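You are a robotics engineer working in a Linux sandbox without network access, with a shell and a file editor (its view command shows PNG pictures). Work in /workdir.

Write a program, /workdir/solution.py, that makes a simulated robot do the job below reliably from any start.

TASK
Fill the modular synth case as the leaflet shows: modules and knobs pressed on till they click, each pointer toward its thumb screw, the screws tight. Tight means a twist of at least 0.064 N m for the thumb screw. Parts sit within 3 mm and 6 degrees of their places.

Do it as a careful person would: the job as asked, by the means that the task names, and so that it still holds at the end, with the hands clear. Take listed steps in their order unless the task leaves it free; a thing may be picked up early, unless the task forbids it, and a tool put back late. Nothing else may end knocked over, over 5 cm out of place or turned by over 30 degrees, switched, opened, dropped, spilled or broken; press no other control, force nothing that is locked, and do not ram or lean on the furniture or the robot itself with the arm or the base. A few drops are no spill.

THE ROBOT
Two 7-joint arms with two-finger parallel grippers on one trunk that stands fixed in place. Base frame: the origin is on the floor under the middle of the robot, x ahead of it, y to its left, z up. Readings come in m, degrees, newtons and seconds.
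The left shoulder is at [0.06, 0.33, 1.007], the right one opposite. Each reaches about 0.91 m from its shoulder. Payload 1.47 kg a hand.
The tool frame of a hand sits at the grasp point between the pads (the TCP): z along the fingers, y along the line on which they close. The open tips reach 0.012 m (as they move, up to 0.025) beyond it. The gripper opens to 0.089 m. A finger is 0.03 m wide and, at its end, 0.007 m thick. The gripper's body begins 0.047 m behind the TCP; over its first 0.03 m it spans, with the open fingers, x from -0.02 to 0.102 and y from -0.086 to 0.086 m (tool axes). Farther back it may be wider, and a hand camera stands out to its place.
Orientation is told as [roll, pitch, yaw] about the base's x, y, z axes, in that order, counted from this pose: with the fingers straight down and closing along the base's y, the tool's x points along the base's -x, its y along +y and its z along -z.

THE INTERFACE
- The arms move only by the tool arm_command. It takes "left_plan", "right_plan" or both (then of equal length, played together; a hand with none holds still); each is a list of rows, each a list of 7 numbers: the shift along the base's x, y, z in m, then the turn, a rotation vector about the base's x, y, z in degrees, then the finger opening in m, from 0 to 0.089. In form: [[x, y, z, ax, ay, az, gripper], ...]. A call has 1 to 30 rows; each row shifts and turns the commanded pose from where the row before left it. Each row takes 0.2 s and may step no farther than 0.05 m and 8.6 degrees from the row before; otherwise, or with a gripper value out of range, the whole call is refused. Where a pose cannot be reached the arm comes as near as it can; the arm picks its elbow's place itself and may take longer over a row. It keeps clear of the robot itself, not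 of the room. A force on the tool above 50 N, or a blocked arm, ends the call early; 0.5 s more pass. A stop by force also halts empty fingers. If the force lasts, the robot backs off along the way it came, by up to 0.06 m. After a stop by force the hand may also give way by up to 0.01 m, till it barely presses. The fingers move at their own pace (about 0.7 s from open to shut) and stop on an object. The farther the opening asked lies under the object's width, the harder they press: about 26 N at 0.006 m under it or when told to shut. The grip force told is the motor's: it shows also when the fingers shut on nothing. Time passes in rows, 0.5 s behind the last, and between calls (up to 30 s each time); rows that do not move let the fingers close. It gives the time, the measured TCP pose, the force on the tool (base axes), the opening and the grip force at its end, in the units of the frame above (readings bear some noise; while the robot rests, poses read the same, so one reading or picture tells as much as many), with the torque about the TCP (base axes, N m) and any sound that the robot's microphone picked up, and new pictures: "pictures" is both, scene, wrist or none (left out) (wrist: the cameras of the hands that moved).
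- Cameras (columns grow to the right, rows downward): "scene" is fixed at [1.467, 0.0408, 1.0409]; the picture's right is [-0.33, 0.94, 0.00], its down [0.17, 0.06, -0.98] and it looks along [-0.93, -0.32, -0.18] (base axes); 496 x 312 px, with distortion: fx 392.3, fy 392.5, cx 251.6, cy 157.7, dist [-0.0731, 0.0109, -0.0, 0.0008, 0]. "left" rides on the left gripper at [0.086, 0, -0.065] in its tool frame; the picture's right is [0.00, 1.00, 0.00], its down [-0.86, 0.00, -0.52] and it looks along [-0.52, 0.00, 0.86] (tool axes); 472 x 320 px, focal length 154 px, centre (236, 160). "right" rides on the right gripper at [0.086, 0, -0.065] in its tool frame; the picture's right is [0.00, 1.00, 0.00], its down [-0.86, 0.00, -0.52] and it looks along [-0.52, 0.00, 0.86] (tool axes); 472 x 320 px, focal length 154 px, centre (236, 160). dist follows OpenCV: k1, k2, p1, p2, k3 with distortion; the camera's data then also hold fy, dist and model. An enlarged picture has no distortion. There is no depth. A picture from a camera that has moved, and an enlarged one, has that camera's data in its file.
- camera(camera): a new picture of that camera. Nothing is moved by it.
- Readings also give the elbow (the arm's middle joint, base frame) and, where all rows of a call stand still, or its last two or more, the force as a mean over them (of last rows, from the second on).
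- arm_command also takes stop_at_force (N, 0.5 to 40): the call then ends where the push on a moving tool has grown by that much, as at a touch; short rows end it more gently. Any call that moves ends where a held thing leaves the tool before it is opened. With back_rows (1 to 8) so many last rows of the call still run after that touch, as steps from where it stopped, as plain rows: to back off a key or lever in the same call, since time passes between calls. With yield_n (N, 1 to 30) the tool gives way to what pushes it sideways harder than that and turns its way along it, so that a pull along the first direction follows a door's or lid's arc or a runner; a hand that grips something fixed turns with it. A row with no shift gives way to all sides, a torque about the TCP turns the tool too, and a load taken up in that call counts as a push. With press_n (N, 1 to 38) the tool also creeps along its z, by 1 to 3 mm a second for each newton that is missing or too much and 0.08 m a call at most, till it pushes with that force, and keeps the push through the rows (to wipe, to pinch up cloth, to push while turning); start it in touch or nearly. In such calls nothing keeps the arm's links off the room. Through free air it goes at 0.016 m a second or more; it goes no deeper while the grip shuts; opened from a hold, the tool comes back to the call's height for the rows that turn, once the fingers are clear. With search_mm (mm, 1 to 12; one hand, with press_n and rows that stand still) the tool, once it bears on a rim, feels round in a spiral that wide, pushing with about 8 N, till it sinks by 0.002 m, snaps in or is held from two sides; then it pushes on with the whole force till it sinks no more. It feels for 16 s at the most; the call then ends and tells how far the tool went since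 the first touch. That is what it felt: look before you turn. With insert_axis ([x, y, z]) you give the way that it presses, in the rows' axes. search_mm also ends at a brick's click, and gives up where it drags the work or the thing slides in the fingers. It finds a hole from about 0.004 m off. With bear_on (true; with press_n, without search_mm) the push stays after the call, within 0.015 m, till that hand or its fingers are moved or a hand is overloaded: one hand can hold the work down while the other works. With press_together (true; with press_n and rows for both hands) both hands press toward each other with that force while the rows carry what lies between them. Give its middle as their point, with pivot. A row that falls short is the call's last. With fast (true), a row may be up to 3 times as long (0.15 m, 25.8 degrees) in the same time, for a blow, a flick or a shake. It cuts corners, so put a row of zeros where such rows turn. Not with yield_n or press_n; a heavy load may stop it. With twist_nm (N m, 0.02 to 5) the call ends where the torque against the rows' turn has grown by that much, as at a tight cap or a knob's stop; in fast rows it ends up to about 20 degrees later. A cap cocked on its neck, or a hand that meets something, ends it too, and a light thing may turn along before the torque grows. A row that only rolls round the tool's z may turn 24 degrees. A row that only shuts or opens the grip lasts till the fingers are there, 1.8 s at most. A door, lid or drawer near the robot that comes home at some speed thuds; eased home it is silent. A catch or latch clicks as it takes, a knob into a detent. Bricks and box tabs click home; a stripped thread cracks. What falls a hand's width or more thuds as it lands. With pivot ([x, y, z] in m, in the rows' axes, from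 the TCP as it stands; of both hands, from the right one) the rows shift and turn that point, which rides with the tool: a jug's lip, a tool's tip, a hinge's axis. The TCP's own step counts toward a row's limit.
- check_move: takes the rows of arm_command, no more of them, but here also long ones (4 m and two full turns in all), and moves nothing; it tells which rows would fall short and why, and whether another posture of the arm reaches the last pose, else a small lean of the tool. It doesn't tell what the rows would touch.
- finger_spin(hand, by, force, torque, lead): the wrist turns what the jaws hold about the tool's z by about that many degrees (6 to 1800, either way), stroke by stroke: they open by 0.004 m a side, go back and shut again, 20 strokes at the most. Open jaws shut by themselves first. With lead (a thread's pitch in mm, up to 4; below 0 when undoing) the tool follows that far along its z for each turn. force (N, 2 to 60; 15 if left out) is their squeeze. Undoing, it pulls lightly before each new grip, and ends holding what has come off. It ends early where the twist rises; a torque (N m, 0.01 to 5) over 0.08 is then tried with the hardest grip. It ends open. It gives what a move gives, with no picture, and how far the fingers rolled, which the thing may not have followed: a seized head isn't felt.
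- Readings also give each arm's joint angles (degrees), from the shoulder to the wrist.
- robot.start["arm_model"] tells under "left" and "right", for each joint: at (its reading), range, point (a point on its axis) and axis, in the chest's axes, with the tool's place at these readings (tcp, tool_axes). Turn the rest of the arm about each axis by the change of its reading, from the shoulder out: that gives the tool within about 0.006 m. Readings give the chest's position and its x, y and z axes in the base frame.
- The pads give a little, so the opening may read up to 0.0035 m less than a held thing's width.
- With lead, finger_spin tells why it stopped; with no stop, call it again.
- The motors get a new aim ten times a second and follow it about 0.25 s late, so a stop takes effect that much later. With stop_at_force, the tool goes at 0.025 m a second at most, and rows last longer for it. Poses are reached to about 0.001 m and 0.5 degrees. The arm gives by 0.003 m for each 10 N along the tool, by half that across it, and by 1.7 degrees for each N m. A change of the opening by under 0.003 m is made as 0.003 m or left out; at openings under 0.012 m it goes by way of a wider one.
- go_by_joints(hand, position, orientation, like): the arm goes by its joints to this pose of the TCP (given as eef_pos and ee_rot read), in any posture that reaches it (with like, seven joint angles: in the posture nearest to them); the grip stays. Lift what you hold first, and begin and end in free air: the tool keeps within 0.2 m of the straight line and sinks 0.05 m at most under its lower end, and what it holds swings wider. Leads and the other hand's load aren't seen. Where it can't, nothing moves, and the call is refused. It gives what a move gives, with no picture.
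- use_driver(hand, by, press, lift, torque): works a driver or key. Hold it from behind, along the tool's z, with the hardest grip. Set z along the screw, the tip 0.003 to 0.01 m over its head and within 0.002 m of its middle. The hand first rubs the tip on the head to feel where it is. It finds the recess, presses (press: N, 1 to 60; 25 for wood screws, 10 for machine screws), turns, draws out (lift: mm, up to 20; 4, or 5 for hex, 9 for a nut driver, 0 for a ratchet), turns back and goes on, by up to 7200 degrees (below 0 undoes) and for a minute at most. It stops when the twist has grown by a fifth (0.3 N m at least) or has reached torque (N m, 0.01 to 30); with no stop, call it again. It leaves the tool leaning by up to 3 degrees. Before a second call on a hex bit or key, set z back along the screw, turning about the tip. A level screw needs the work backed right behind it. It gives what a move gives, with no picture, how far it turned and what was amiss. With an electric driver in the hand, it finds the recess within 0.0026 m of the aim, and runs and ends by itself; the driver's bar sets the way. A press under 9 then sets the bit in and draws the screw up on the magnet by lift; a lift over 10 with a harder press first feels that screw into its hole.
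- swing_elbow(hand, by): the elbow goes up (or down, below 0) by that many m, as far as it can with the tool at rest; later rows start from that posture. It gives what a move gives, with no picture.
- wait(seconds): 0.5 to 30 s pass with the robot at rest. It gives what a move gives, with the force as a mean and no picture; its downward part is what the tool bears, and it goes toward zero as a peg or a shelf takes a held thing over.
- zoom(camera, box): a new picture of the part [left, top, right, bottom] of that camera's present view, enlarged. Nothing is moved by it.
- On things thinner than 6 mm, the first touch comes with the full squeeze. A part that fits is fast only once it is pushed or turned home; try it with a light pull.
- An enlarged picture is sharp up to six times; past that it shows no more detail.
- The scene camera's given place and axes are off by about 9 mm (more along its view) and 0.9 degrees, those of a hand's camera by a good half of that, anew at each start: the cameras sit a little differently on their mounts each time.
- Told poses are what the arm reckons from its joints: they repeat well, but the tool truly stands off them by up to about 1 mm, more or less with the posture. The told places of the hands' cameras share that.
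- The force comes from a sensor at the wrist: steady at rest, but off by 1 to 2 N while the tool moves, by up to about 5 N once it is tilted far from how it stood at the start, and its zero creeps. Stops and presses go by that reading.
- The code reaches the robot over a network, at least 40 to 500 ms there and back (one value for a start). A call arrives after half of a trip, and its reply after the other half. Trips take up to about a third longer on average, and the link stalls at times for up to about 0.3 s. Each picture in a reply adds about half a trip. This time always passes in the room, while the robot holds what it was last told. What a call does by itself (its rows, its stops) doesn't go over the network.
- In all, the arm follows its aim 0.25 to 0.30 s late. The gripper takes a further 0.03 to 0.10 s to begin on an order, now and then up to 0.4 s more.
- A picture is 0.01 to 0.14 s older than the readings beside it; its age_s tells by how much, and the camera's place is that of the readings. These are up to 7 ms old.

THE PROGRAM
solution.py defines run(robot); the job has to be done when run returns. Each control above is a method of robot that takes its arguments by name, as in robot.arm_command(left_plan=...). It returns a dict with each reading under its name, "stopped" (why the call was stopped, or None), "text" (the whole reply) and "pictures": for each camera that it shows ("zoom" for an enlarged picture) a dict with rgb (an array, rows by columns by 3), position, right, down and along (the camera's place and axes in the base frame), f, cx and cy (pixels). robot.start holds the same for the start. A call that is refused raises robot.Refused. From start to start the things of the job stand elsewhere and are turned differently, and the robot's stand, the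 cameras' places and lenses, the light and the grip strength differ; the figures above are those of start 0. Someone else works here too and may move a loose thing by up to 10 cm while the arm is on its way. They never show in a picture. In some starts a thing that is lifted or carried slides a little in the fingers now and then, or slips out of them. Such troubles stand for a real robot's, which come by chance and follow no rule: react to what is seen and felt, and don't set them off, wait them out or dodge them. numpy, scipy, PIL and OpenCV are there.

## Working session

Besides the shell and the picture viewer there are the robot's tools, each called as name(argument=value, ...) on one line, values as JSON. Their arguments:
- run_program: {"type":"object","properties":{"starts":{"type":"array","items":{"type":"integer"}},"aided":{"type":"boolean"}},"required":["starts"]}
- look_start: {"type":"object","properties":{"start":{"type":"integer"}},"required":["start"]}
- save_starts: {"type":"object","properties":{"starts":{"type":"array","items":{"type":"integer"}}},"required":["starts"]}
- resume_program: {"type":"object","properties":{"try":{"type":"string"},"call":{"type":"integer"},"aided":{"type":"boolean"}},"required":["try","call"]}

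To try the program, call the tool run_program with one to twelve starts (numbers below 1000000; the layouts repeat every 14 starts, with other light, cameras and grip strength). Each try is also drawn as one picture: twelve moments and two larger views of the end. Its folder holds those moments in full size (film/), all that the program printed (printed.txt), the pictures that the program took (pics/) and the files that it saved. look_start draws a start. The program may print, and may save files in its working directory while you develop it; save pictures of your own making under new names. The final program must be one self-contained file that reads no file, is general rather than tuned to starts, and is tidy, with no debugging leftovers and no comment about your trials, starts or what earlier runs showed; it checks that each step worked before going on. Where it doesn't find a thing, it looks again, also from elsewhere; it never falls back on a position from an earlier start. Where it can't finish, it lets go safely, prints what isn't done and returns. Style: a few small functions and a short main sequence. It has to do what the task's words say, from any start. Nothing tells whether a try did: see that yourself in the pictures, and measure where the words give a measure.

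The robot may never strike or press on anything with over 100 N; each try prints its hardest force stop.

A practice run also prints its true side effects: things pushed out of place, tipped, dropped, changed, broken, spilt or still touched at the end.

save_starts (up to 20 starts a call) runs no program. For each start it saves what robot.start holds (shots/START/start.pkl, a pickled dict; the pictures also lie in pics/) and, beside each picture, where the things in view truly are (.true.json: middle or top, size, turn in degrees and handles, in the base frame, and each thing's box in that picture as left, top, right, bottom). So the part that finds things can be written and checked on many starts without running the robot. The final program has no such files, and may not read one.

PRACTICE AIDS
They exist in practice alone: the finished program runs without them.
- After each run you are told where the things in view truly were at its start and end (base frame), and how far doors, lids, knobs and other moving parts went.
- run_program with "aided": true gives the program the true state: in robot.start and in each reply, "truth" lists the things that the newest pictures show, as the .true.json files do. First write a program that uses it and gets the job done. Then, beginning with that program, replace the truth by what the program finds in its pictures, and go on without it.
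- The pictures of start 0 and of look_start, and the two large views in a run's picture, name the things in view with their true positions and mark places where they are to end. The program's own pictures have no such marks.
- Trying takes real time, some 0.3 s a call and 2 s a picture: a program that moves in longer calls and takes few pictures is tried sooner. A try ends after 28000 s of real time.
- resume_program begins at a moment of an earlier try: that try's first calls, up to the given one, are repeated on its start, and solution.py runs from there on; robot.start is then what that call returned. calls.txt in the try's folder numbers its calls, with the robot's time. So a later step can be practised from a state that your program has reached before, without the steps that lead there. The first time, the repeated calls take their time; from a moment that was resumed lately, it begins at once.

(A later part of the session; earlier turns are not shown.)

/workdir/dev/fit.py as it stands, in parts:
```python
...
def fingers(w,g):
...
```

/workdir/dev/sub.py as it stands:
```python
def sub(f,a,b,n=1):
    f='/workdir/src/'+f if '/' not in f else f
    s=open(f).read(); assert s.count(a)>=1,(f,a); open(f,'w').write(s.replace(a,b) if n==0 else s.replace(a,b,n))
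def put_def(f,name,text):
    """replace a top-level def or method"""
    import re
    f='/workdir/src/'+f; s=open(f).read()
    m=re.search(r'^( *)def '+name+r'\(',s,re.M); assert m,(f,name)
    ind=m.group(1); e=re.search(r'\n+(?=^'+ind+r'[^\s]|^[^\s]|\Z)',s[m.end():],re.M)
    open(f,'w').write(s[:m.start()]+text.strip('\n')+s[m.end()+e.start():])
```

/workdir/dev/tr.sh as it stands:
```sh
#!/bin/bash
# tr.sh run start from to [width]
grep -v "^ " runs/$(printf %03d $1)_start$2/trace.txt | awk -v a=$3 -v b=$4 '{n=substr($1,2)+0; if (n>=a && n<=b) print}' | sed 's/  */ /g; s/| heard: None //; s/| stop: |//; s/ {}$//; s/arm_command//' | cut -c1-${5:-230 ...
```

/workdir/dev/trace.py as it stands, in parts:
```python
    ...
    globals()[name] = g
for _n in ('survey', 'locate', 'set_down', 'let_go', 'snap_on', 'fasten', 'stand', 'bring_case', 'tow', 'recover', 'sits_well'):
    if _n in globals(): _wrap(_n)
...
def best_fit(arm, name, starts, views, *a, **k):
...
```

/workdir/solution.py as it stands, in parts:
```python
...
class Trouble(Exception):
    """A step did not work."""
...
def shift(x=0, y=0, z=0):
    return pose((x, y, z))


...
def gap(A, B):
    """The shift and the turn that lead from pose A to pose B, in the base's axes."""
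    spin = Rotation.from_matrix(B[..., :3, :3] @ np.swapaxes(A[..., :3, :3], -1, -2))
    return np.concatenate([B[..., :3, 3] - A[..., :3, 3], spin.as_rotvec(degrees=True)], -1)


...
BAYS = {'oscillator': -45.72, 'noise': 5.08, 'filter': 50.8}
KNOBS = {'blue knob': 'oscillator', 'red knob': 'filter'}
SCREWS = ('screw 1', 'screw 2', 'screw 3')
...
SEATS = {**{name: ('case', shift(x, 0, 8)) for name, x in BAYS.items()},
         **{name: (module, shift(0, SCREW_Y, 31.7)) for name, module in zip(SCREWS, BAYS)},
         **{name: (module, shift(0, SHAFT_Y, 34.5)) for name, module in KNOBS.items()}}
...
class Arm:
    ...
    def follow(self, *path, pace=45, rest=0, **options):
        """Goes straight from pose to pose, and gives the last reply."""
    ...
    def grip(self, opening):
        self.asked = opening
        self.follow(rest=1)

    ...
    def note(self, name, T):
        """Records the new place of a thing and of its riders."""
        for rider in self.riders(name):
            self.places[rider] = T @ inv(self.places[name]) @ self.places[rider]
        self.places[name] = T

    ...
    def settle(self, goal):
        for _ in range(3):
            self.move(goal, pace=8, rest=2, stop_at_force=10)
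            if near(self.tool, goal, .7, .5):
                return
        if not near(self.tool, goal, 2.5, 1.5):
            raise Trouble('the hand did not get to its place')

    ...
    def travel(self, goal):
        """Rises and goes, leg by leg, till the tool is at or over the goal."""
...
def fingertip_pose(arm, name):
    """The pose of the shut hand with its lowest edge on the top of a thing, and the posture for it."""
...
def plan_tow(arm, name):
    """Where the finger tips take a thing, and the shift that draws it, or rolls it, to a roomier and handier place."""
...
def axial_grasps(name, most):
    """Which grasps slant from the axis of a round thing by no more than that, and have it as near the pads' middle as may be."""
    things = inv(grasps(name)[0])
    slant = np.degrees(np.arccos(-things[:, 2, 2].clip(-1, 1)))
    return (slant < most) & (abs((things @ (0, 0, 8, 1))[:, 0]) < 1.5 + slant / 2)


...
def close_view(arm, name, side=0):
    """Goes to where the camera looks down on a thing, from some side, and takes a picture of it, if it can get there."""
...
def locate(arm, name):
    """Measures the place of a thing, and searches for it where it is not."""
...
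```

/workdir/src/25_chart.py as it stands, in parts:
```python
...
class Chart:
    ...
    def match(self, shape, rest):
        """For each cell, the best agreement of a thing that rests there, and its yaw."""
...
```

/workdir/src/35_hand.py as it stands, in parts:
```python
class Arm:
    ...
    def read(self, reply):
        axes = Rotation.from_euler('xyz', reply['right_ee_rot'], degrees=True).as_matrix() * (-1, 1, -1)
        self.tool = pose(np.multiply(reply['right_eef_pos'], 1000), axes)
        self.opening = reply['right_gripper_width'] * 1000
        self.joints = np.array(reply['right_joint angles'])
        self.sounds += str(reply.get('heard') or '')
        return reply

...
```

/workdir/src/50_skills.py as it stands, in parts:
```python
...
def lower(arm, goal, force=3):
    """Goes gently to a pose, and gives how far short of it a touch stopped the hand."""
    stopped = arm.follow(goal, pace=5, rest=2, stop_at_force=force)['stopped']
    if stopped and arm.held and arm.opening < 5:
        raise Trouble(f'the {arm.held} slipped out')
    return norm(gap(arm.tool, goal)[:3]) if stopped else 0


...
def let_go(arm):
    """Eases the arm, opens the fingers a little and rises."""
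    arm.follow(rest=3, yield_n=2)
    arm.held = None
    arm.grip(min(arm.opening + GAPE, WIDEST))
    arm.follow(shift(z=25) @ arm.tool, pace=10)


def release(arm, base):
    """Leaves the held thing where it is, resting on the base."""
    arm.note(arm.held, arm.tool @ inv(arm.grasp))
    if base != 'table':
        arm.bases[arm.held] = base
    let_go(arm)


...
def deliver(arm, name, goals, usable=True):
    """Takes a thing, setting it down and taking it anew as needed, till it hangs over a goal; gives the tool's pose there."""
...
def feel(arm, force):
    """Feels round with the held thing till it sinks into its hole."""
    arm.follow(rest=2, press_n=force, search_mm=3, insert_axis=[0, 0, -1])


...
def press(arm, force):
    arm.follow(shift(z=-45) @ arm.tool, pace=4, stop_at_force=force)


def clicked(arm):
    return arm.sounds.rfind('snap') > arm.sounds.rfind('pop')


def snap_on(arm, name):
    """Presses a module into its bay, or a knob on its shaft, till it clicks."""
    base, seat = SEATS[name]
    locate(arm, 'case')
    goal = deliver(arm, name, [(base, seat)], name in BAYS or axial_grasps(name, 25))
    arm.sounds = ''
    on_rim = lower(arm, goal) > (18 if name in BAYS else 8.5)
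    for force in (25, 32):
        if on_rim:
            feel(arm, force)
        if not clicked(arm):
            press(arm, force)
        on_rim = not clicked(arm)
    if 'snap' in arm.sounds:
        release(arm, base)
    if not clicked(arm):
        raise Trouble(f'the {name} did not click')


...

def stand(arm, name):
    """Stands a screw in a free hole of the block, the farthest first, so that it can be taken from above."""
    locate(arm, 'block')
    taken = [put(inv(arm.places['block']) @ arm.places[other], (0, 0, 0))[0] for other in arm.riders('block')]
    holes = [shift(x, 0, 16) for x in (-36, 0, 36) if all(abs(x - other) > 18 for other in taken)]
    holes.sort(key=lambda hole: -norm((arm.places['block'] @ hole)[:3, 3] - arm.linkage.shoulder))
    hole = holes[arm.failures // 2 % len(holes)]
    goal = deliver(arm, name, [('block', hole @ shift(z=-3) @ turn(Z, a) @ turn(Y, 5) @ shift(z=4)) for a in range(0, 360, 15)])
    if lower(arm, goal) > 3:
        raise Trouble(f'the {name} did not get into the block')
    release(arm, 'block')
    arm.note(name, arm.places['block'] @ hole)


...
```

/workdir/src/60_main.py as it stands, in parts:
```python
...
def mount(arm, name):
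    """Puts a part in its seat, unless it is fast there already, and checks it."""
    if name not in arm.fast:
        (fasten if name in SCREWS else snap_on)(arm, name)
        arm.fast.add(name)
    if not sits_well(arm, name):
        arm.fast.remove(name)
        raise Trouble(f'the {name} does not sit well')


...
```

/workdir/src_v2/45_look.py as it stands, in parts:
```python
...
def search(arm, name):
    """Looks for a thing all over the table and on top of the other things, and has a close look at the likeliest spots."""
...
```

```bash
cd /workdir; cat > dev/press_stats.py <<'E'
import re,sys,glob,numpy as np
for d in sorted(glob.glob(f'/workdir/runs/{int(sys.argv[1]):03d}_start*')):
    L=open(d+'/trace.txt').read().split('\n');cur=None
    for l in L:
        m=re.match(r'\[(\d+) t\d+\] plan (.*?) w(\d+) c([\d.]+) (\S+) > (\S+) (case|oscillator|filter) \[(.*?)\] True',l)
        if m and 'screw' not in m[2]:
            cur=[d[-3:],m[2][:6],'w'+m[3],m[6]];g=np.array(m[8].split(),float);continue
        if cur and '*' in l and ' p [' in l:
            p=np.array(eval(re.search(r' p (\[.*?\])',l)[1]))*1000
            if 'yield_n' in l: print(*cur);cur=None;continue
            cur.append(('F' if 'search' in l else '')+str((p-g).round(1)[2])+('*' if 'snap' in l else ''))
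            if 'snap' in l or 'force\': 32' in l: cur.append(str((p-g).round(1)[:2]))
        if cur and 'TROUBLE' in l: print(*cur,'!!');cur=None
E
python dev/press_stats.py 29 | sort -k2,2 -s
```

```text
100 blue k w20 t10@67 1.8 0.5 F-0.8* [ 0.9 -1.3]
101 blue k w20 t0@-85 0.8 -3.9* [0.8 1.1]
102 blue k w20 t0@111 9.3 F-3.1* [-0.1  0. ]
103 blue k w20 t0@12 1.7 -0.7* [ 1.  -0.6]
104 blue k w20 t0@69 2.2 -3.7* [ 1.1 -0.3]
105 blue k w20 t0@0 1.3 -4.1 F-4.2 -4.3 [ 2.8 -1.3] !!
105 blue k w20 t0@-0 10.6 F-3.1* [-0.7 -0.7]
106 blue k w20 t0@-51 2.4 0.3* [1.  0.5]
107 blue k w20 t0@58 12.1 F0.1* [ 0.7 -2.1]
108 blue k w20 t0@9 1.1 -3.7* [1.6 0.6]
109 blue k w20 t0@-43 12.4 F0.4* [-0.1 -0.5]
110 blue k w20 t0@128 3.6 -3.8* [-1.3  1.6]
111 blue k w20 t0@-133 7.1 -4.1* [0.7 0.4]
100 filter w12 t0@131 7.1 2.3 F-0.5* [-2.2 -0.3]
101 filter w12 t15@2 42.8 75.8 6.7 2.6 F0.8 -2.5* [1.1 0.2]
102 filter w12 t0@-86 12.0 4.7* [ 0.4 -0.7]
103 filter w12 t0@-75 6.5 -0.1* [ 0.6 -0.2]
104 filter w12 t0@-69 24.1 F-0.2* [ 0.2 -0.1]
105 filter w12 t0@-28 6.2 -1.0* [-0.2  0. ]
106 filter w12 t20@77 8.3 -0.4* [-0.3  0.8]
107 filter w12 t0@8 5.7 1.7 F-1.3* [-0.5 -0.2]
108 filter w12 t0@-43 8.0 -0.2* [-0.6 -0.4]
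109 filter w12 t0@-47 6.2 2.2 F1.1 0.3 [-1.3  1.7] !!
109 filter w12 t10@87 7.2 1.9 F-1.1* [-1.3 -0.3]
110 filter w12 t50@-16 41.5 6.4 2.8 F-3.0* [0.2 0.1]
111 filter w12 t10@4 6.1 3.2 F1.3 -2.5* [1.3 1.3]
100 noise w12 t20@0 8.5 3.0 F-0.3* [ 0.9 -0.3]
101 noise w12 t5@2 6.8 3.1 F0.9 -1.7* [1.1 0.9]
102 noise w12 t30@92 40.5 67.2 !!
102 noise w12 t0@-92 79.3 7.2 0.2* [ 0.4 -1.2]
103 noise w12 t20@83 36.9 8.7 1.0* [ 0.4 -0.6]
104 noise w12 t50@12 7.1 0.8 F-3.3* [0.9 0. ]
105 noise w12 t45@88 40.3 7.9 1.6* [-0.1 -0.4]
106 noise w12 t10@77 7.7 0.6* [0.1 1.5]
107 noise w12 t50@-0 45.4 94.0 56.9 8.7 2.8 F-1.6* [-0.3 -0.1]
108 noise w12 t35@106 56.2 5.6 -0.2* [-0.3 -0.1]
109 noise w12 t25@-92 44.3 8.9 1.8* [0.7 0.1]
110 noise w12 t30@-16 12.5 6.9 F2.3* [ 3.3 -0.7]
111 noise w12 t0@22 7.7 -0.1* [0.  0.7]
100 oscill w12 t20@0 7.6 2.5 F-1.4* [-1.3 -0.1]
101 oscill w26 t5@92 6.5 -0.3* [0.3 0.7]
102 oscill w26 t0@156 6.9 -0.7* [-0.6 -0.4]
103 oscill w12 t0@-93 6.4 0.3* [0.2 0.5]
104 oscill w12 t10@12 7.7 3.0 F-2.1* [-0.4 -0.2]
105 oscill w26 t5@-2 6.6 -1.5* [0.1 0.1]
106 oscill w26 t5@-13 7.6 0.4* [ 0.  -0.1]
107 oscill w12 t5@-0 7.3 2.8 F-0.4* [-1.3 -0.3]
108 oscill w12 t0@-12 6.5 -0.1* [-0.4 -0.3]
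109 oscill w12 t0@5 6.5 1.0* [0.4 0.2]
110 oscill w12 t20@-16 6.6 -0.6* [ 1.2 -1. ]
111 oscill w26 t0@6 7.4 -0.3* [0.  1.4]
100 red kn w20 t0@20 6.5 F-3.1* [-0.3 -2.1]
101 red kn w20 t0@111 1.8 -3.5* [ 0.7 -0.5]
102 red kn w20 t0@103 2.2 -2.0* [2.1 1.1]
103 red kn w20 t0@5 1.8 -0.2* [ 0.8 -1.2]
104 red kn w20 t0@15 1.8 -4.2* [1.5 0.9]
105 red kn w20 t0@7 11.7 F-4.3* [ 1.5 -1.1]
106 red kn w20 t10@3 1.4 1.3 F0.1* [-0.9 -0.5]
107 red kn w20 t0@-63 0.9 -3.8* [ 1.3 -0.6]
108 red kn w20 t0@20 32.5 8.8 F-0.5* [-2.  -0.8]
109 red kn w20 t0@-47 2.0 -3.3* [ 1.2 -0.9]
110 red kn w20 t0@82 1.8 -3.7 F-3.8 -3.7 [0.9 3.2] !!
110 red kn w20 t0@76 2.3 -4.0 F-4.1 -4.2 [2.1 2.6] !!
110 red kn w20 t0@64 1.7 -4.2* [0.2 2.8]
111 red kn w20 t0@-91 1.7 -0.9* [1.2 0.9]
```

```bash
cd /workdir; dev/tr.sh 29 102 66 215 200 | grep -v "locate\|let_go\|yield_n" | cut -c1-170 | head -80
```

```text
[68 t135] fit 100 case 0.98 [ 701.1 -110.6 751.9] d [ 0.2 -0.4 0.1 -0. -0. -0. ]
[71 t140] fit 101 noise 0.93 [ 870.7 -128.1 749.9] d [-2. -0.6 -0.8 -0. 0. 2.2]
[71 t140] plan noise none
[71 t140] tow noise q [10. 59. 8. 48. -8. 58. 3.]
[77 t156] !! TROUBLE the fingers missed the noise
[77 t156] recover q [10. 70. 6. 52. -9. 23. 5.]
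[81 t160] snap_on noise q [10. 66. 6. 54. -9. 25. 5.]
[85 t167] fit 102 case 0.98 [ 700.7 -110.2 751.5] d [-0.4 0.4 -0.4 0. 0. -0. ]
[88 t172] fit 103 noise 0.27 [ 871.3 -128.8 749.9] d [ 0.6 -0.7 0. -0. 0. -0.4]
[90 t175] fit 104 noise 0.27 [ 870.3 -128.1 749.9] d [-0.5 -0.1 -0. -0. 0. 0.8]
[90 t175] fit 105 noise 0.47 [885.1 -60.9 755.2] d [ 14.4 67.2 5.3 -4.9 -8.8 173.8]
[90 t175] survey q [ 28. 53. -9. 64. -23. 47. 8.]
[106 t197] fit 106 noise 0.78 [921.4 -73.2 750.1] d [50.7 54.8 0.2 0. -0. -6.2]
[106 t197] fit 107 noise 0.38 [955.7 -92.5 750. ] d [ 85. 35.6 0. 170.5 41.1 14.1]
[106 t197] fit 108 noise 0.35 [ 953.8 -140.1 750. ] d [ 83.1 -12.1 0.1 167.1 55.8 14.6]
[106 t197] fit 109 noise 0.41 [ 954.4 -171.2 749.8] d [ 83.6 -43.1 -0.1 170.6 40.8 14. ]
[106 t197] fit 110 noise 0.35 [ 939.5 -119.1 749.9] d [ 68.8 9. -0.1 157.5 82.2 15.3]
[106 t197] fit 111 noise 0.37 [ 956.5 -214.8 750. ] d [ 85.8 -86.8 0.1 165.9 59.8 14.7]
[106 t197] fit 112 noise 0.37 [ 626.3 -146.3 750. ] d [-244.4 -18.2 0.1 58. -160.2 -4.5]
[106 t197] fit 113 noise 0.38 [ 952.3 -237.7 749.9] d [ 81.6 -109.6 -0. -0. -0. -38.9]
[106 t197] fit 114 noise 0.41 [ 646.9 -124.4 789.4] d [-223.8 3.6 39.5 0. -0. -36.2]
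[106 t197] fit 115 noise 0.36 [ 648. -154. 789.3] d [-222.7 -26. 39.4 -0. -0. -33. ]
[106 t197] fit 116 noise 0.37 [647.9 -93.1 789.8] d [-222.9 35. 39.9 168.3 51.3 14.4]
[106 t197] fit 117 noise 0.39 [ 648.7 -181. 790. ] d [-222. -52.9 40.1 0. -0. -34.3]
[106 t197] fit 118 noise 0.43 [ 762.5 -157. 789.4] d [-108.2 -29. 39.4 164.7 63.7 14.8]
[106 t197] fit 119 noise 0.38 [ 760.3 -129.7 789.5] d [-110.5 -1.7 39.6 -0. -0. -33.2]
[106 t197] fit 120 noise 0.40 [ 690. -187.4 795.2] d [-180.8 -59.4 45.3 79.6 -37.2 44.5]
[106 t197] fit 121 noise 0.48 [695.2 -11.4 789.6] d [-175.6 116.6 39.6 -75.2 -157.9 -13.6]
[109 t217] fit 122 noise 0.85 [922.3 -72.8 750. ] d [-0.4 -0.3 0.1 -0. 0. -0.3]
[109 t217] plan noise none
[109 t217] tow noise q [19. 57. -3. 63. 4. 30. -2.]
[114 t227] *  {'stop_at_force': 3} | stop: stopped in row 5 : touch F [0.1, 0.2, 1.4] T [-0.02, 0.12, -0.01] p [0.9069, -0.0891, 0.7932] w 0.0 q [16.8, 90.7, -2.4, 28.7, 
[122 t240] fit 123 noise 0.93 [861.3 -83.3 750. ] d [-23.4 -0.4 -0.1 0. 0. 10.3]
[122 t240] plan noise none
[122 t240] tow noise q [19. 47. -2. 80. 3. 22. -2.]
[126 t248] *  {'stop_at_force': 3} | stop: stopped in row 5 : touch F [0.5, 0.2, 0.6] T [-0.06, 0.08, -0.03] p [0.8578, -0.0982, 0.7963] w 0.0 q [17.5, 69.3, -2.3, 51.1, 
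[133 t259] fit 124 noise 0.95 [ 830.5 -132.8 749.9] d [-11.3 -15.7 -0.1 -0. 0. -5.3]
[133 t259] plan noise w12 c0.20 t25@35 > t25@90 table [539. -49.7 764.2] False 6.8s
[138 t270] fit 125 noise 0.94 [ 830.6 -133.4 749.9] d [ 0.1 -0.5 -0. -0. 0. 0.1]
[146 t283] SWING [-11. 28. 38. 118. 13. 30. -80.] [ 21. 23. 4. 117. 38. 36. -96.] dev 14.0 room 12.0 leaf 23.0
[146 t285] * go_by_joints {} | stop: F [0.2, 0.1, -0.4] T [-0.01, 0.02, 0.0] p [0.539, -0.049, 0.8193] w 0.0121 q [21.6, 22.9, 3.3, 116.7, 38.5, 35.8, -96.2]
[147 t285] fit 126 noise held 0.94 [559.2 -75.7 804.1] d [ 0.2 -0.1 -0.9 1.8 0. -0.2]
[149 t288] set_down q [ 23. 24. 2. 116. 36. 35. -94.]
[150 t291] *  {'stop_at_force': 3} | stop: stopped in row 12 : touch F [0.0, 0.4, 0.1] T [-0.08, 0.0, 0.0] p [0.5385, -0.0492, 0.7637] w 0.0121 q [21.1, 29.9, 5.2, 116.2,
[160 t306] fit 127 noise 0.96 [557.8 -74.9 750. ] d [-1.2 1.3 0.6 -0.1 0.3 -0. ]
[160 t306] plan noise w12 c0.38 t55@-90 > t30@92 case [ 681.2 -122.1 801.7] True 0.3s
[163 t312] SWING [ 64. 68. -38. 52. -7. 103. 126.] [ 49. 63. -4. 51. -33. 108. 138.] dev 11.0 room 37.0 leaf 225.0
[163 t314] * go_by_joints {} | stop: F [-0.1, 0.4, 0.1] T [-0.02, -0.02, 0.01] p [0.5379, -0.0372, 0.8422] w 0.0207 q [49.9, 62.4, -5.9, 51.5, -31.8, 107.2, 137.1]
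[167 t319] fit 128 noise 0.86 [558.1 -75.3 749.9] d [ 0.3 -0.3 -0.1 -0. -0. -0.2]
[173 t331] *  {} | stop: stopped in row 9 : the held thing left the tool F [0.2, 0.2, 0.6] T [-0.08, 0.0, 0.01] p [0.6812, -0.1236, 0.8689] w 0.0 q [-3.7, 40.5, 18.5, 82.
[173 t331] !! TROUBLE a move was stopped in row 9 (right hand): the held thing left the tool; the commanded pose is now the measured one
[173 t331] recover q [-4. 40. 18. 83. 21. 56. 86.]
[177 t336] snap_on noise q [-4. 39. 18. 81. 21. 59. 87.]
[179 t340] fit 129 case 0.97 [ 701.1 -110.7 751.7] d [ 0.5 -0.4 0.2 -0. -0. 0. ]
[181 t343] fit 130 noise 0.41 [695.4 -88.6 795.7] d [ -5.3 28. 1.1 0.4 -0.3 -31.1]
[184 t348] fit 131 noise 0.48 [691.3 -89.3 789.6] d [-9.4 27.4 -5. 85.3 3.4 -0.5]
[184 t348] fit 132 noise 0.79 [ 679.8 -118.6 792.3] d [-20.9 -1.9 -2.2 -8.1 9.4 7.8]
[184 t348] plan noise w12 c0.75 t13@-134 > t0@-92 case [ 681.4 -116.6 798. ] True 0.4s
[188 t360] SWING [ 10. 58. 27. 46. -27. 92. -70.] [ 22. 56. -1. 46. -5. 90. -79.] dev 6.0 room 20.0 leaf 71.0
[188 t361] * go_by_joints {} | stop: F [-0.2, 0.0, 0.4] T [0.01, -0.06, 0.0] p [0.6721, -0.1148, 0.8773] w 0.01 q [21.3, 56.3, -0.1, 45.3, -5.0, 90.1, -78.5]
[191 t364] fit 133 noise 0.78 [ 680.3 -119. 792.2] d [ 0.5 -0.4 -0.2 -0. 0. 0. ]
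[197 t372] fit 134 noise held 0.86 [ 700.5 -115.3 810.6] d [ 0.1 0.2 -0.2 -0.1 0. 0.1]
[201 t376] fit 135 case 0.85 [ 701.3 -111.4 751.9] d [ 0.2 -0.8 0.1 0. -0. -0.3]
[202 t376] fit 136 noise held 0.91 [ 700.9 -116.3 811.1] d [ 0.1 -0.1 -0. -0.1 0.1 -0.1]
[204 t381] *  {'stop_at_force': 3} | stop: stopped in row 10 : touch F [1.7, 1.1, -4.2] T [-0.02, -0.05, 0.0] p [0.6815, -0.1175, 0.8052] w 0.0121 q [17.6, 46.5, 1.7, 76.
[205 t383] *  {'stop_at_force': 25} | stop: stopped in row 8 : touch | heard: snap F [-1.5, 0.5, -0.4] T [-0.02, 0.0, -0.01] p [0.6818, -0.1178, 0.7982] w 0.0121 q [17.4,
[208 t387] sits_well noise q [ 17. 45. 2. 75. -2. 59. -73.]
[214 t397] SWING [ 50. 30. -27. 96. 2. 48. 52.] [ 29. 27. -2. 96. -15. 49. 63.] dev 7.0 room 72.0 leaf 82.0
[214 t398] * go_by_joints {} | stop: F [0.4, 0.1, -0.1] T [-0.03, 0.02, -0.01] p [0.6303, -0.0756, 0.8926] w 0.0213 q [29.2, 27.5, -2.0, 95.4, -14.7, 49.2, 62.6]
[215 t398] fit 137 case 0.94 [ 700.6 -110. 751.5] d [-0.7 1.5 -0.4 -0. 0. 0.3]
```

```bash
cd /workdir; cp -r src src_v5; cp solution.py dev/sol_v5_trace.py; cat dev/sub.py; python - <<'E'
import sys; sys.path.insert(0,'dev')
from sub import *
put_def('src/50_skills.py','tow','''def touch_top(arm, name, tool):
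    """Sets the tips of the shut fingers on the top of a thing."""
    arm.travel(tool)
    arm.grip(0)
    arm.settle(shift(z=12) @ tool)
    if not lower(arm, shift(z=-8) @ tool):
        raise Trouble(f'the fingers missed the {name}')


def tow(arm, name):
    """Draws a thing that no grasp reaches to a better place, with the finger tips on its top."""
    tool, way = plan_tow(arm, name)
    touch_top(arm, name, tool)
    arm.follow(shift(z=-3) @ arm.tool, shift(*way - 3 * Z) @ arm.tool, pace=4, stop_at_force=20)
    arm.note(name, shift(*way * .6) @ arm.places[name])
    let_go(arm)
''')
put_def('src/50_skills.py','snap_on','''def plug_in(arm, name):
    """Presses a module into its bay till it clicks."""
    base, seat = SEATS[name]
    goal = deliver(arm, name, [(base, seat)])
    arm.sounds = ''
    on_rim = lower(arm, goal) > 18
    for force in (25, 32, 38):
        if on_rim:
            feel(arm, force)
        if not clicked(arm):
            press(arm, force)
        on_rim = not clicked(arm)
    if 'snap' in arm.sounds:
        release(arm, base)
    if not clicked(arm):
        raise Trouble(f'the {name} did not click')


def push_on(arm, name):
    """Sets a knob on its shaft and presses on its top till it clicks; pressed by its sides it would slide in the fingers."""
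    base, seat = SEATS[name]
    goal = deliver(arm, name, [(base, seat)], axial_grasps(name, 25))
    arm.sounds = ''
    if lower(arm, goal) > 4:
        feel(arm, 10)
    if gap(goal, arm.tool)[2] > 5:
        raise Trouble(f'the {name} did not get on its shaft')
    release(arm, base)
    touch_top(arm, name, fingertip_pose(arm, name)[0])
    for force in (18, 26, 34):
        if not clicked(arm):
            press(arm, force)
    let_go(arm)
    if not clicked(arm):
        raise Trouble(f'the {name} did not click')
''')
sub('src/50_skills.py',"""        stand(arm, name)
    locate(arm, 'case')
""","""        stand(arm, name)
        locate(arm, 'case')
""")
sub('src/60_main.py',"""        (fasten if name in SCREWS else snap_on)(arm, name)
""","""        locate(arm, 'case')
        (plug_in if name in BAYS else fasten if name in SCREWS else push_on)(arm, name)
""")
sub('dev/trace.py',"'snap_on',","'plug_in', 'push_on',")
E
cat > dev/noscrews.py <<'E'


def stand_screws(arm): pass
_mount = mount
def mount(arm, name):
    if name in SCREWS: return
    _mount(arm, name)
_touch_top = touch_top
def touch_top(arm, name, tool):
    if name in KNOBS:
        b, S = SEATS[name]; T0 = arm.places[name]
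        v = close_view(arm, name)
        T, share = best_fit(arm, name, [T0], [v], (1, 1, 1, .01, .01, 6))
        print(name, 'before', gap(arm.places[b] @ S, T).round(1)[[0, 1, 2, 5]])
    _touch_top(arm, name, tool)
E
./build.sh dev/noscrews.py dev/trace.py; python -c "import ast;ast.parse(open('solution.py').read())"; grep -n "^def \|^class " src/50_skills.py | wc -l
```

```text
def sub(f,a,b,n=1):
    f='/workdir/src/'+f if '/' not in f else f
    s=open(f).read(); assert s.count(a)>=1,(f,a); open(f,'w').write(s.replace(a,b) if n==0 else s.replace(a,b,n))
def put_def(f,name,text):
    """replace a top-level def or method"""
    import re
    f='/workdir/src/'+f; s=open(f).read()
    m=re.search(r'^( *)def '+name+r'\(',s,re.M); assert m,(f,name)
    ind=m.group(1); e=re.search(r'\n+(?=^'+ind+r'[^\s]|^[^\s]|\Z)',s[m.end():],re.M)
    open(f,'w').write(s[:m.start()]+text.strip('\n')+s[m.end()+e.start():])
18Traceback (most recent call last):
  File "<stdin>", line 3, in <module>
  File "/workdir/dev/sub.py", line 7, in put_def
    f='/workdir/src/'+f; s=open(f).read()
                           ~~~~^^^
FileNotFoundError: [Errno 2] No such file or directory: '/workdir/src/src/50_skills.py'
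```

run_program(starts=[101,102,103,105,109,110])

```text
start 101: the program crashed; ended at 0 s after 0 calls; force stops 0; side effects: none; picture: runs/030_start101/film.png
truly, at the start (base frame, m): modular synth case middle [0.741, -0.107, 0.752], turned 2.0 degrees; oscillator module middle [0.569, -0.068, 0.756], turned -177.0 degrees; noise module middle [0.71, -0.235, 0.75], turned 87.0 degrees; filter module middle [0.489, -0.065, 0.756], turned -176.0 degrees; thumb screw middle [0.832, -0.312, 0.738], turned -153.0 degrees; thumb screw middle [0.56, -0.341, 0.738], turned -165.0 degrees; thumb screw middle [0.471, -0.328, 0.738], turned -176.0 degrees; blue knob middle [0.441, -0.37, 0.738], turned 97.0 degrees; red knob middle [0.722, -0.298, 0.738], turned 63.0 degrees; screw block middle [0.525, -0.272, 0.738], turned 180.0 degrees; modular synth leaflet middle [0.69, -0.484, 0.863], turned 180.0 degrees
truly, at the end (base frame, m): modular synth case middle [0.741, -0.107, 0.752], turned 2.0 degrees; oscillator module middle [0.569, -0.068, 0.756], turned -177.0 degrees; noise module middle [0.71, -0.235, 0.75], turned 87.0 degrees; filter module middle [0.489, -0.065, 0.756], turned -176.0 degrees; thumb screw middle [0.832, -0.312, 0.738], turned -153.0 degrees; thumb screw middle [0.56, -0.341, 0.738], turned -165.0 degrees; thumb screw middle [0.471, -0.328, 0.738], turned -176.0 degrees; blue knob middle [0.441, -0.37, 0.738], turned 97.0 degrees; red knob middle [0.722, -0.298, 0.738], turned 63.0 degrees; screw block middle [0.525, -0.272, 0.738], turned 180.0 degrees; modular synth leaflet middle [0.69, -0.484, 0.863], turned 180.0 degrees
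Traceback (most recent call last):
  File "solution.py", line 1385, in <module>
    _touch_top = touch_top
                 ^^^^^^^^^
NameError: name 'touch_top' is not defined

start 102: the program crashed; ended at 0 s after 0 calls; force stops 0; side effects: none; picture: runs/030_start102/film.png
truly, at the start (base frame, m): modular synth case middle [0.701, -0.111, 0.752], turned -88.0 degrees; oscillator module middle [0.571, -0.016, 0.756], turned -7.0 degrees; noise module middle [0.871, -0.128, 0.75], turned -143.0 degrees; filter module middle [0.455, -0.067, 0.756], turned -179.0 degrees; thumb screw middle [0.416, -0.309, 0.738], turned 3.0 degrees; thumb screw middle [0.445, -0.227, 0.738], turned 63.0 degrees; thumb screw middle [0.594, -0.159, 0.738], turned -13.0 degrees; blue knob middle [0.555, -0.234, 0.738], turned -62.0 degrees; red knob middle [0.601, -0.246, 0.738], turned -94.0 degrees; modular synth leaflet middle [0.69, -0.384, 0.863], turned 180.0 degrees; screw block middle [0.525, -0.172, 0.738], turned 180.0 degrees
truly, at the end (base frame, m): modular synth case middle [0.701, -0.111, 0.752], turned -88.0 degrees; oscillator module middle [0.571, -0.016, 0.756], turned -7.0 degrees; noise module middle [0.871, -0.128, 0.75], turned -143.0 degrees; filter module middle [0.455, -0.067, 0.756], turned -179.0 degrees; thumb screw middle [0.416, -0.309, 0.738], turned 3.0 degrees; thumb screw middle [0.445, -0.227, 0.738], turned 63.0 degrees; thumb screw middle [0.594, -0.159, 0.738], turned -13.0 degrees; blue knob middle [0.555, -0.234, 0.738], turned -62.0 degrees; red knob middle [0.601, -0.246, 0.738], turned -94.0 degrees; modular synth leaflet middle [0.69, -0.384, 0.863], turned 180.0 degrees; screw block middle [0.525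, -0.172, 0.738], turned 180.0 degrees
Traceback (most recent call last):
  File "solution.py", line 1385, in <module>
    _touch_top = touch_top
                 ^^^^^^^^^
NameError: name 'touch_top' is not defined

start 103: the program crashed; ended at 0 s after 0 calls; force stops 0; side effects: none; picture: runs/030_start103/film.png
truly, at the start (base frame, m): modular synth case middle [0.702, -0.209, 0.752], turned -97.0 degrees; oscillator module middle [0.558, -0.258, 0.756], turned 178.0 degrees; noise module middle [0.906, -0.16, 0.75], turned 165.0 degrees; filter module middle [0.457, -0.199, 0.756], turned -157.0 degrees; thumb screw middle [0.438, -0.4, 0.738], turned 27.0 degrees; thumb screw middle [0.47, -0.304, 0.738], turned -146.0 degrees; thumb screw middle [0.729, -0.389, 0.738], turned 85.0 degrees; blue knob middle [0.49, -0.42, 0.738], turned 94.0 degrees; red knob middle [0.573, -0.455, 0.738], turned 151.0 degrees; screw block middle [0.525, -0.372, 0.738], turned 180.0 degrees
truly, at the end (base frame, m): modular synth case middle [0.702, -0.209, 0.752], turned -97.0 degrees; oscillator module middle [0.558, -0.258, 0.756], turned 178.0 degrees; noise module middle [0.906, -0.16, 0.75], turned 165.0 degrees; filter module middle [0.457, -0.199, 0.756], turned -157.0 degrees; thumb screw middle [0.438, -0.4, 0.738], turned 27.0 degrees; thumb screw middle [0.47, -0.304, 0.738], turned -146.0 degrees; thumb screw middle [0.729, -0.389, 0.738], turned 85.0 degrees; blue knob middle [0.49, -0.42, 0.738], turned 94.0 degrees; red knob middle [0.573, -0.455, 0.738], turned 151.0 degrees; screw block middle [0.525, -0.372, 0.738], turned 180.0 degrees
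Traceback (most recent call last):
  File "solution.py", line 1385, in <module>
    _touch_top = touch_top
                 ^^^^^^^^^
NameError: name 'touch_top' is not defined

start 105: the program crashed; ended at 0 s after 0 calls; force stops 0; side effects: none; picture: runs/030_start105/film.png
truly, at the start (base frame, m): modular synth case middle [0.77, -0.239, 0.752], turned -92.0 degrees; oscillator module middle [0.568, -0.139, 0.756], turned 3.0 degrees; noise module middle [0.906, -0.2, 0.75], turned -7.0 degrees; filter module middle [0.471, -0.165, 0.756], turned 165.0 degrees; thumb screw middle [0.478, -0.323, 0.738], turned 15.0 degrees; thumb screw middle [0.631, -0.186, 0.738], turned 101.0 degrees; thumb screw middle [0.69, -0.072, 0.738], turned 136.0 degrees; blue knob middle [0.521, -0.347, 0.738], turned 7.0 degrees; red knob middle [0.665, -0.142, 0.738], turned -16.0 degrees; screw block middle [0.525, -0.272, 0.738], turned 180.0 degrees; modular synth leaflet middle [0.69, -0.484, 0.863], turned 180.0 degrees
truly, at the end (base frame, m): modular synth case middle [0.77, -0.239, 0.752], turned -92.0 degrees; oscillator module middle [0.568, -0.139, 0.756], turned 3.0 degrees; noise module middle [0.906, -0.2, 0.75], turned -7.0 degrees; filter module middle [0.471, -0.165, 0.756], turned 165.0 degrees; thumb screw middle [0.478, -0.323, 0.738], turned 15.0 degrees; thumb screw middle [0.631, -0.186, 0.738], turned 101.0 degrees; thumb screw middle [0.69, -0.072, 0.738], turned 136.0 degrees; blue knob middle [0.521, -0.347, 0.738], turned 7.0 degrees; red knob middle [0.665, -0.142, 0.738], turned -16.0 degrees; screw block middle [0.525, -0.272, 0.738], turned 180.0 degrees; modular synth leaflet middle [0.69, -0.484, 0.863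], turned 180.0 degrees
Traceback (most recent call last):
  File "solution.py", line 1385, in <module>
    _touch_top = touch_top
                 ^^^^^^^^^
NameError: name 'touch_top' is not defined

start 109: the program crashed; ended at 0 s after 0 calls; force stops 0; side effects: none; picture: runs/030_start109/film.png
truly, at the start (base frame, m): modular synth case middle [0.687, -0.316, 0.752], turned 88.0 degrees; oscillator module middle [0.671, -0.089, 0.756], turned -177.0 degrees; noise module middle [0.882, -0.22, 0.75], turned 51.0 degrees; filter module middle [0.545, -0.163, 0.756], turned -179.0 degrees; thumb screw middle [0.432, -0.412, 0.738], turned 162.0 degrees; thumb screw middle [0.498, -0.425, 0.738], turned 116.0 degrees; thumb screw middle [0.552, -0.31, 0.738], turned -13.0 degrees; blue knob middle [0.545, -0.431, 0.738], turned -17.0 degrees; red knob middle [0.545, -0.272, 0.738], turned 171.0 degrees; screw block middle [0.525, -0.372, 0.738], turned 180.0 degrees; modular synth leaflet middle [0.704, -0.57, 0.863], turned 178.0 degrees
truly, at the end (base frame, m): modular synth case middle [0.687, -0.316, 0.752], turned 88.0 degrees; oscillator module middle [0.671, -0.089, 0.756], turned -177.0 degrees; noise module middle [0.882, -0.22, 0.75], turned 51.0 degrees; filter module middle [0.545, -0.163, 0.756], turned -179.0 degrees; thumb screw middle [0.432, -0.412, 0.738], turned 162.0 degrees; thumb screw middle [0.498, -0.425, 0.738], turned 116.0 degrees; thumb screw middle [0.552, -0.31, 0.738], turned -13.0 degrees; blue knob middle [0.545, -0.431, 0.738], turned -17.0 degrees; red knob middle [0.545, -0.272, 0.738], turned 171.0 degrees; screw block middle [0.525, -0.372, 0.738], turned 180.0 degrees; modular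 synth leaflet middle [0.704, -0.57, 0.863], turned 178.0 degrees
Traceback (most recent call last):
  File "solution.py", line 1385, in <module>
    _touch_top = touch_top
                 ^^^^^^^^^
NameError: name 'touch_top' is not defined

start 110: the program crashed; ended at 0 s after 0 calls; force stops 0; side effects: none; picture: runs/030_start110/film.png
truly, at the start (base frame, m): modular synth case middle [0.806, 0.0, 0.752], turned -16.0 degrees; oscillator module middle [0.61, 0.059, 0.756], turned -5.0 degrees; noise module middle [0.758, -0.179, 0.75], turned -84.0 degrees; filter module middle [0.492, 0.069, 0.756], turned -27.0 degrees; thumb screw middle [0.619, -0.159, 0.738], turned -10.0 degrees; thumb screw middle [0.567, -0.109, 0.738], turned 11.0 degrees; thumb screw middle [0.633, -0.227, 0.738], turned -41.0 degrees; blue knob middle [0.431, -0.086, 0.738], turned 108.0 degrees; red knob middle [0.623, -0.094, 0.738], turned -123.0 degrees; modular synth leaflet middle [0.69, -0.384, 0.863], turned 180.0 degrees; screw block middle [0.525, -0.172, 0.738], turned 180.0 degrees
truly, at the end (base frame, m): modular synth case middle [0.806, 0.0, 0.752], turned -16.0 degrees; oscillator module middle [0.61, 0.059, 0.756], turned -5.0 degrees; noise module middle [0.758, -0.179, 0.75], turned -84.0 degrees; filter module middle [0.492, 0.069, 0.756], turned -27.0 degrees; thumb screw middle [0.619, -0.159, 0.738], turned -10.0 degrees; thumb screw middle [0.567, -0.109, 0.738], turned 11.0 degrees; thumb screw middle [0.633, -0.227, 0.738], turned -41.0 degrees; blue knob middle [0.431, -0.086, 0.738], turned 108.0 degrees; red knob middle [0.623, -0.094, 0.738], turned -123.0 degrees; modular synth leaflet middle [0.69, -0.384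, 0.863], turned 180.0 degrees; screw block middle [0.525, -0.172, 0.738], turned 180.0 degrees
Traceback (most recent call last):
  File "solution.py", line 1385, in <module>
    _touch_top = touch_top
                 ^^^^^^^^^
NameError: name 'touch_top' is not defined
```

```bash
cd /workdir; python - <<'E'
import sys; sys.path.insert(0,'dev')
from sub import *
put_def('50_skills.py','tow','''def touch_top(arm, name, tool):
    """Sets the tips of the shut fingers on the top of a thing."""
    arm.travel(tool)
    arm.grip(0)
    arm.settle(shift(z=12) @ tool)
    if not lower(arm, shift(z=-8) @ tool):
        raise Trouble(f'the fingers missed the {name}')


def tow(arm, name):
    """Draws a thing that no grasp reaches to a better place, with the finger tips on its top."""
    tool, way = plan_tow(arm, name)
    touch_top(arm, name, tool)
    arm.follow(shift(z=-3) @ arm.tool, shift(*way - 3 * Z) @ arm.tool, pace=4, stop_at_force=20)
    arm.note(name, shift(*way * .6) @ arm.places[name])
    let_go(arm)
''')
put_def('50_skills.py','snap_on','''def plug_in(arm, name):
    """Presses a module into its bay till it clicks."""
    base, seat = SEATS[name]
    goal = deliver(arm, name, [(base, seat)])
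    arm.sounds = ''
    on_rim = lower(arm, goal) > 18
    for force in (25, 32, 38):
        if on_rim:
            feel(arm, force)
        if not clicked(arm):
            press(arm, force)
        on_rim = not clicked(arm)
    if 'snap' in arm.sounds:
        release(arm, base)
    if not clicked(arm):
        raise Trouble(f'the {name} did not click')


def push_on(arm, name):
    """Sets a knob on its shaft and presses on its top till it clicks; pressed by its sides it would slide in the fingers."""
    base, seat = SEATS[name]
    goal = deliver(arm, name, [(base, seat)], axial_grasps(name, 25))
    arm.sounds = ''
    if lower(arm, goal) > 4:
        feel(arm, 10)
    if gap(goal, arm.tool)[2] > 5:
        raise Trouble(f'the {name} did not get on its shaft')
    release(arm, base)
    touch_top(arm, name, fingertip_pose(arm, name)[0])
    for force in (18, 26, 34):
        if not clicked(arm):
            press(arm, force)
    let_go(arm)
    if not clicked(arm):
        raise Trouble(f'the {name} did not click')
''')
sub('50_skills.py',"""        stand(arm, name)
    locate(arm, 'case')
""","""        stand(arm, name)
        locate(arm, 'case')
""")
sub('60_main.py',"""        (fasten if name in SCREWS else snap_on)(arm, name)
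""","""        locate(arm, 'case')
        (plug_in if name in BAYS else fasten if name in SCREWS else push_on)(arm, name)
""")
sub('dev/trace.py',"'snap_on',","'plug_in', 'push_on',")
E
cat > build.sh <<'E'
#!/bin/bash
cd /workdir; cat src/*.py "$@" > solution.py && OMP_NUM_THREADS=1 python -c "import runpy; runpy.run_path('solution.py')['run']; print('loads')"
E
./build.sh dev/noscrews.py dev/trace.py; python -m pyflakes solution.py 2>&1 | head
```

```text
loads
python3.13: No module named pyflakes
```

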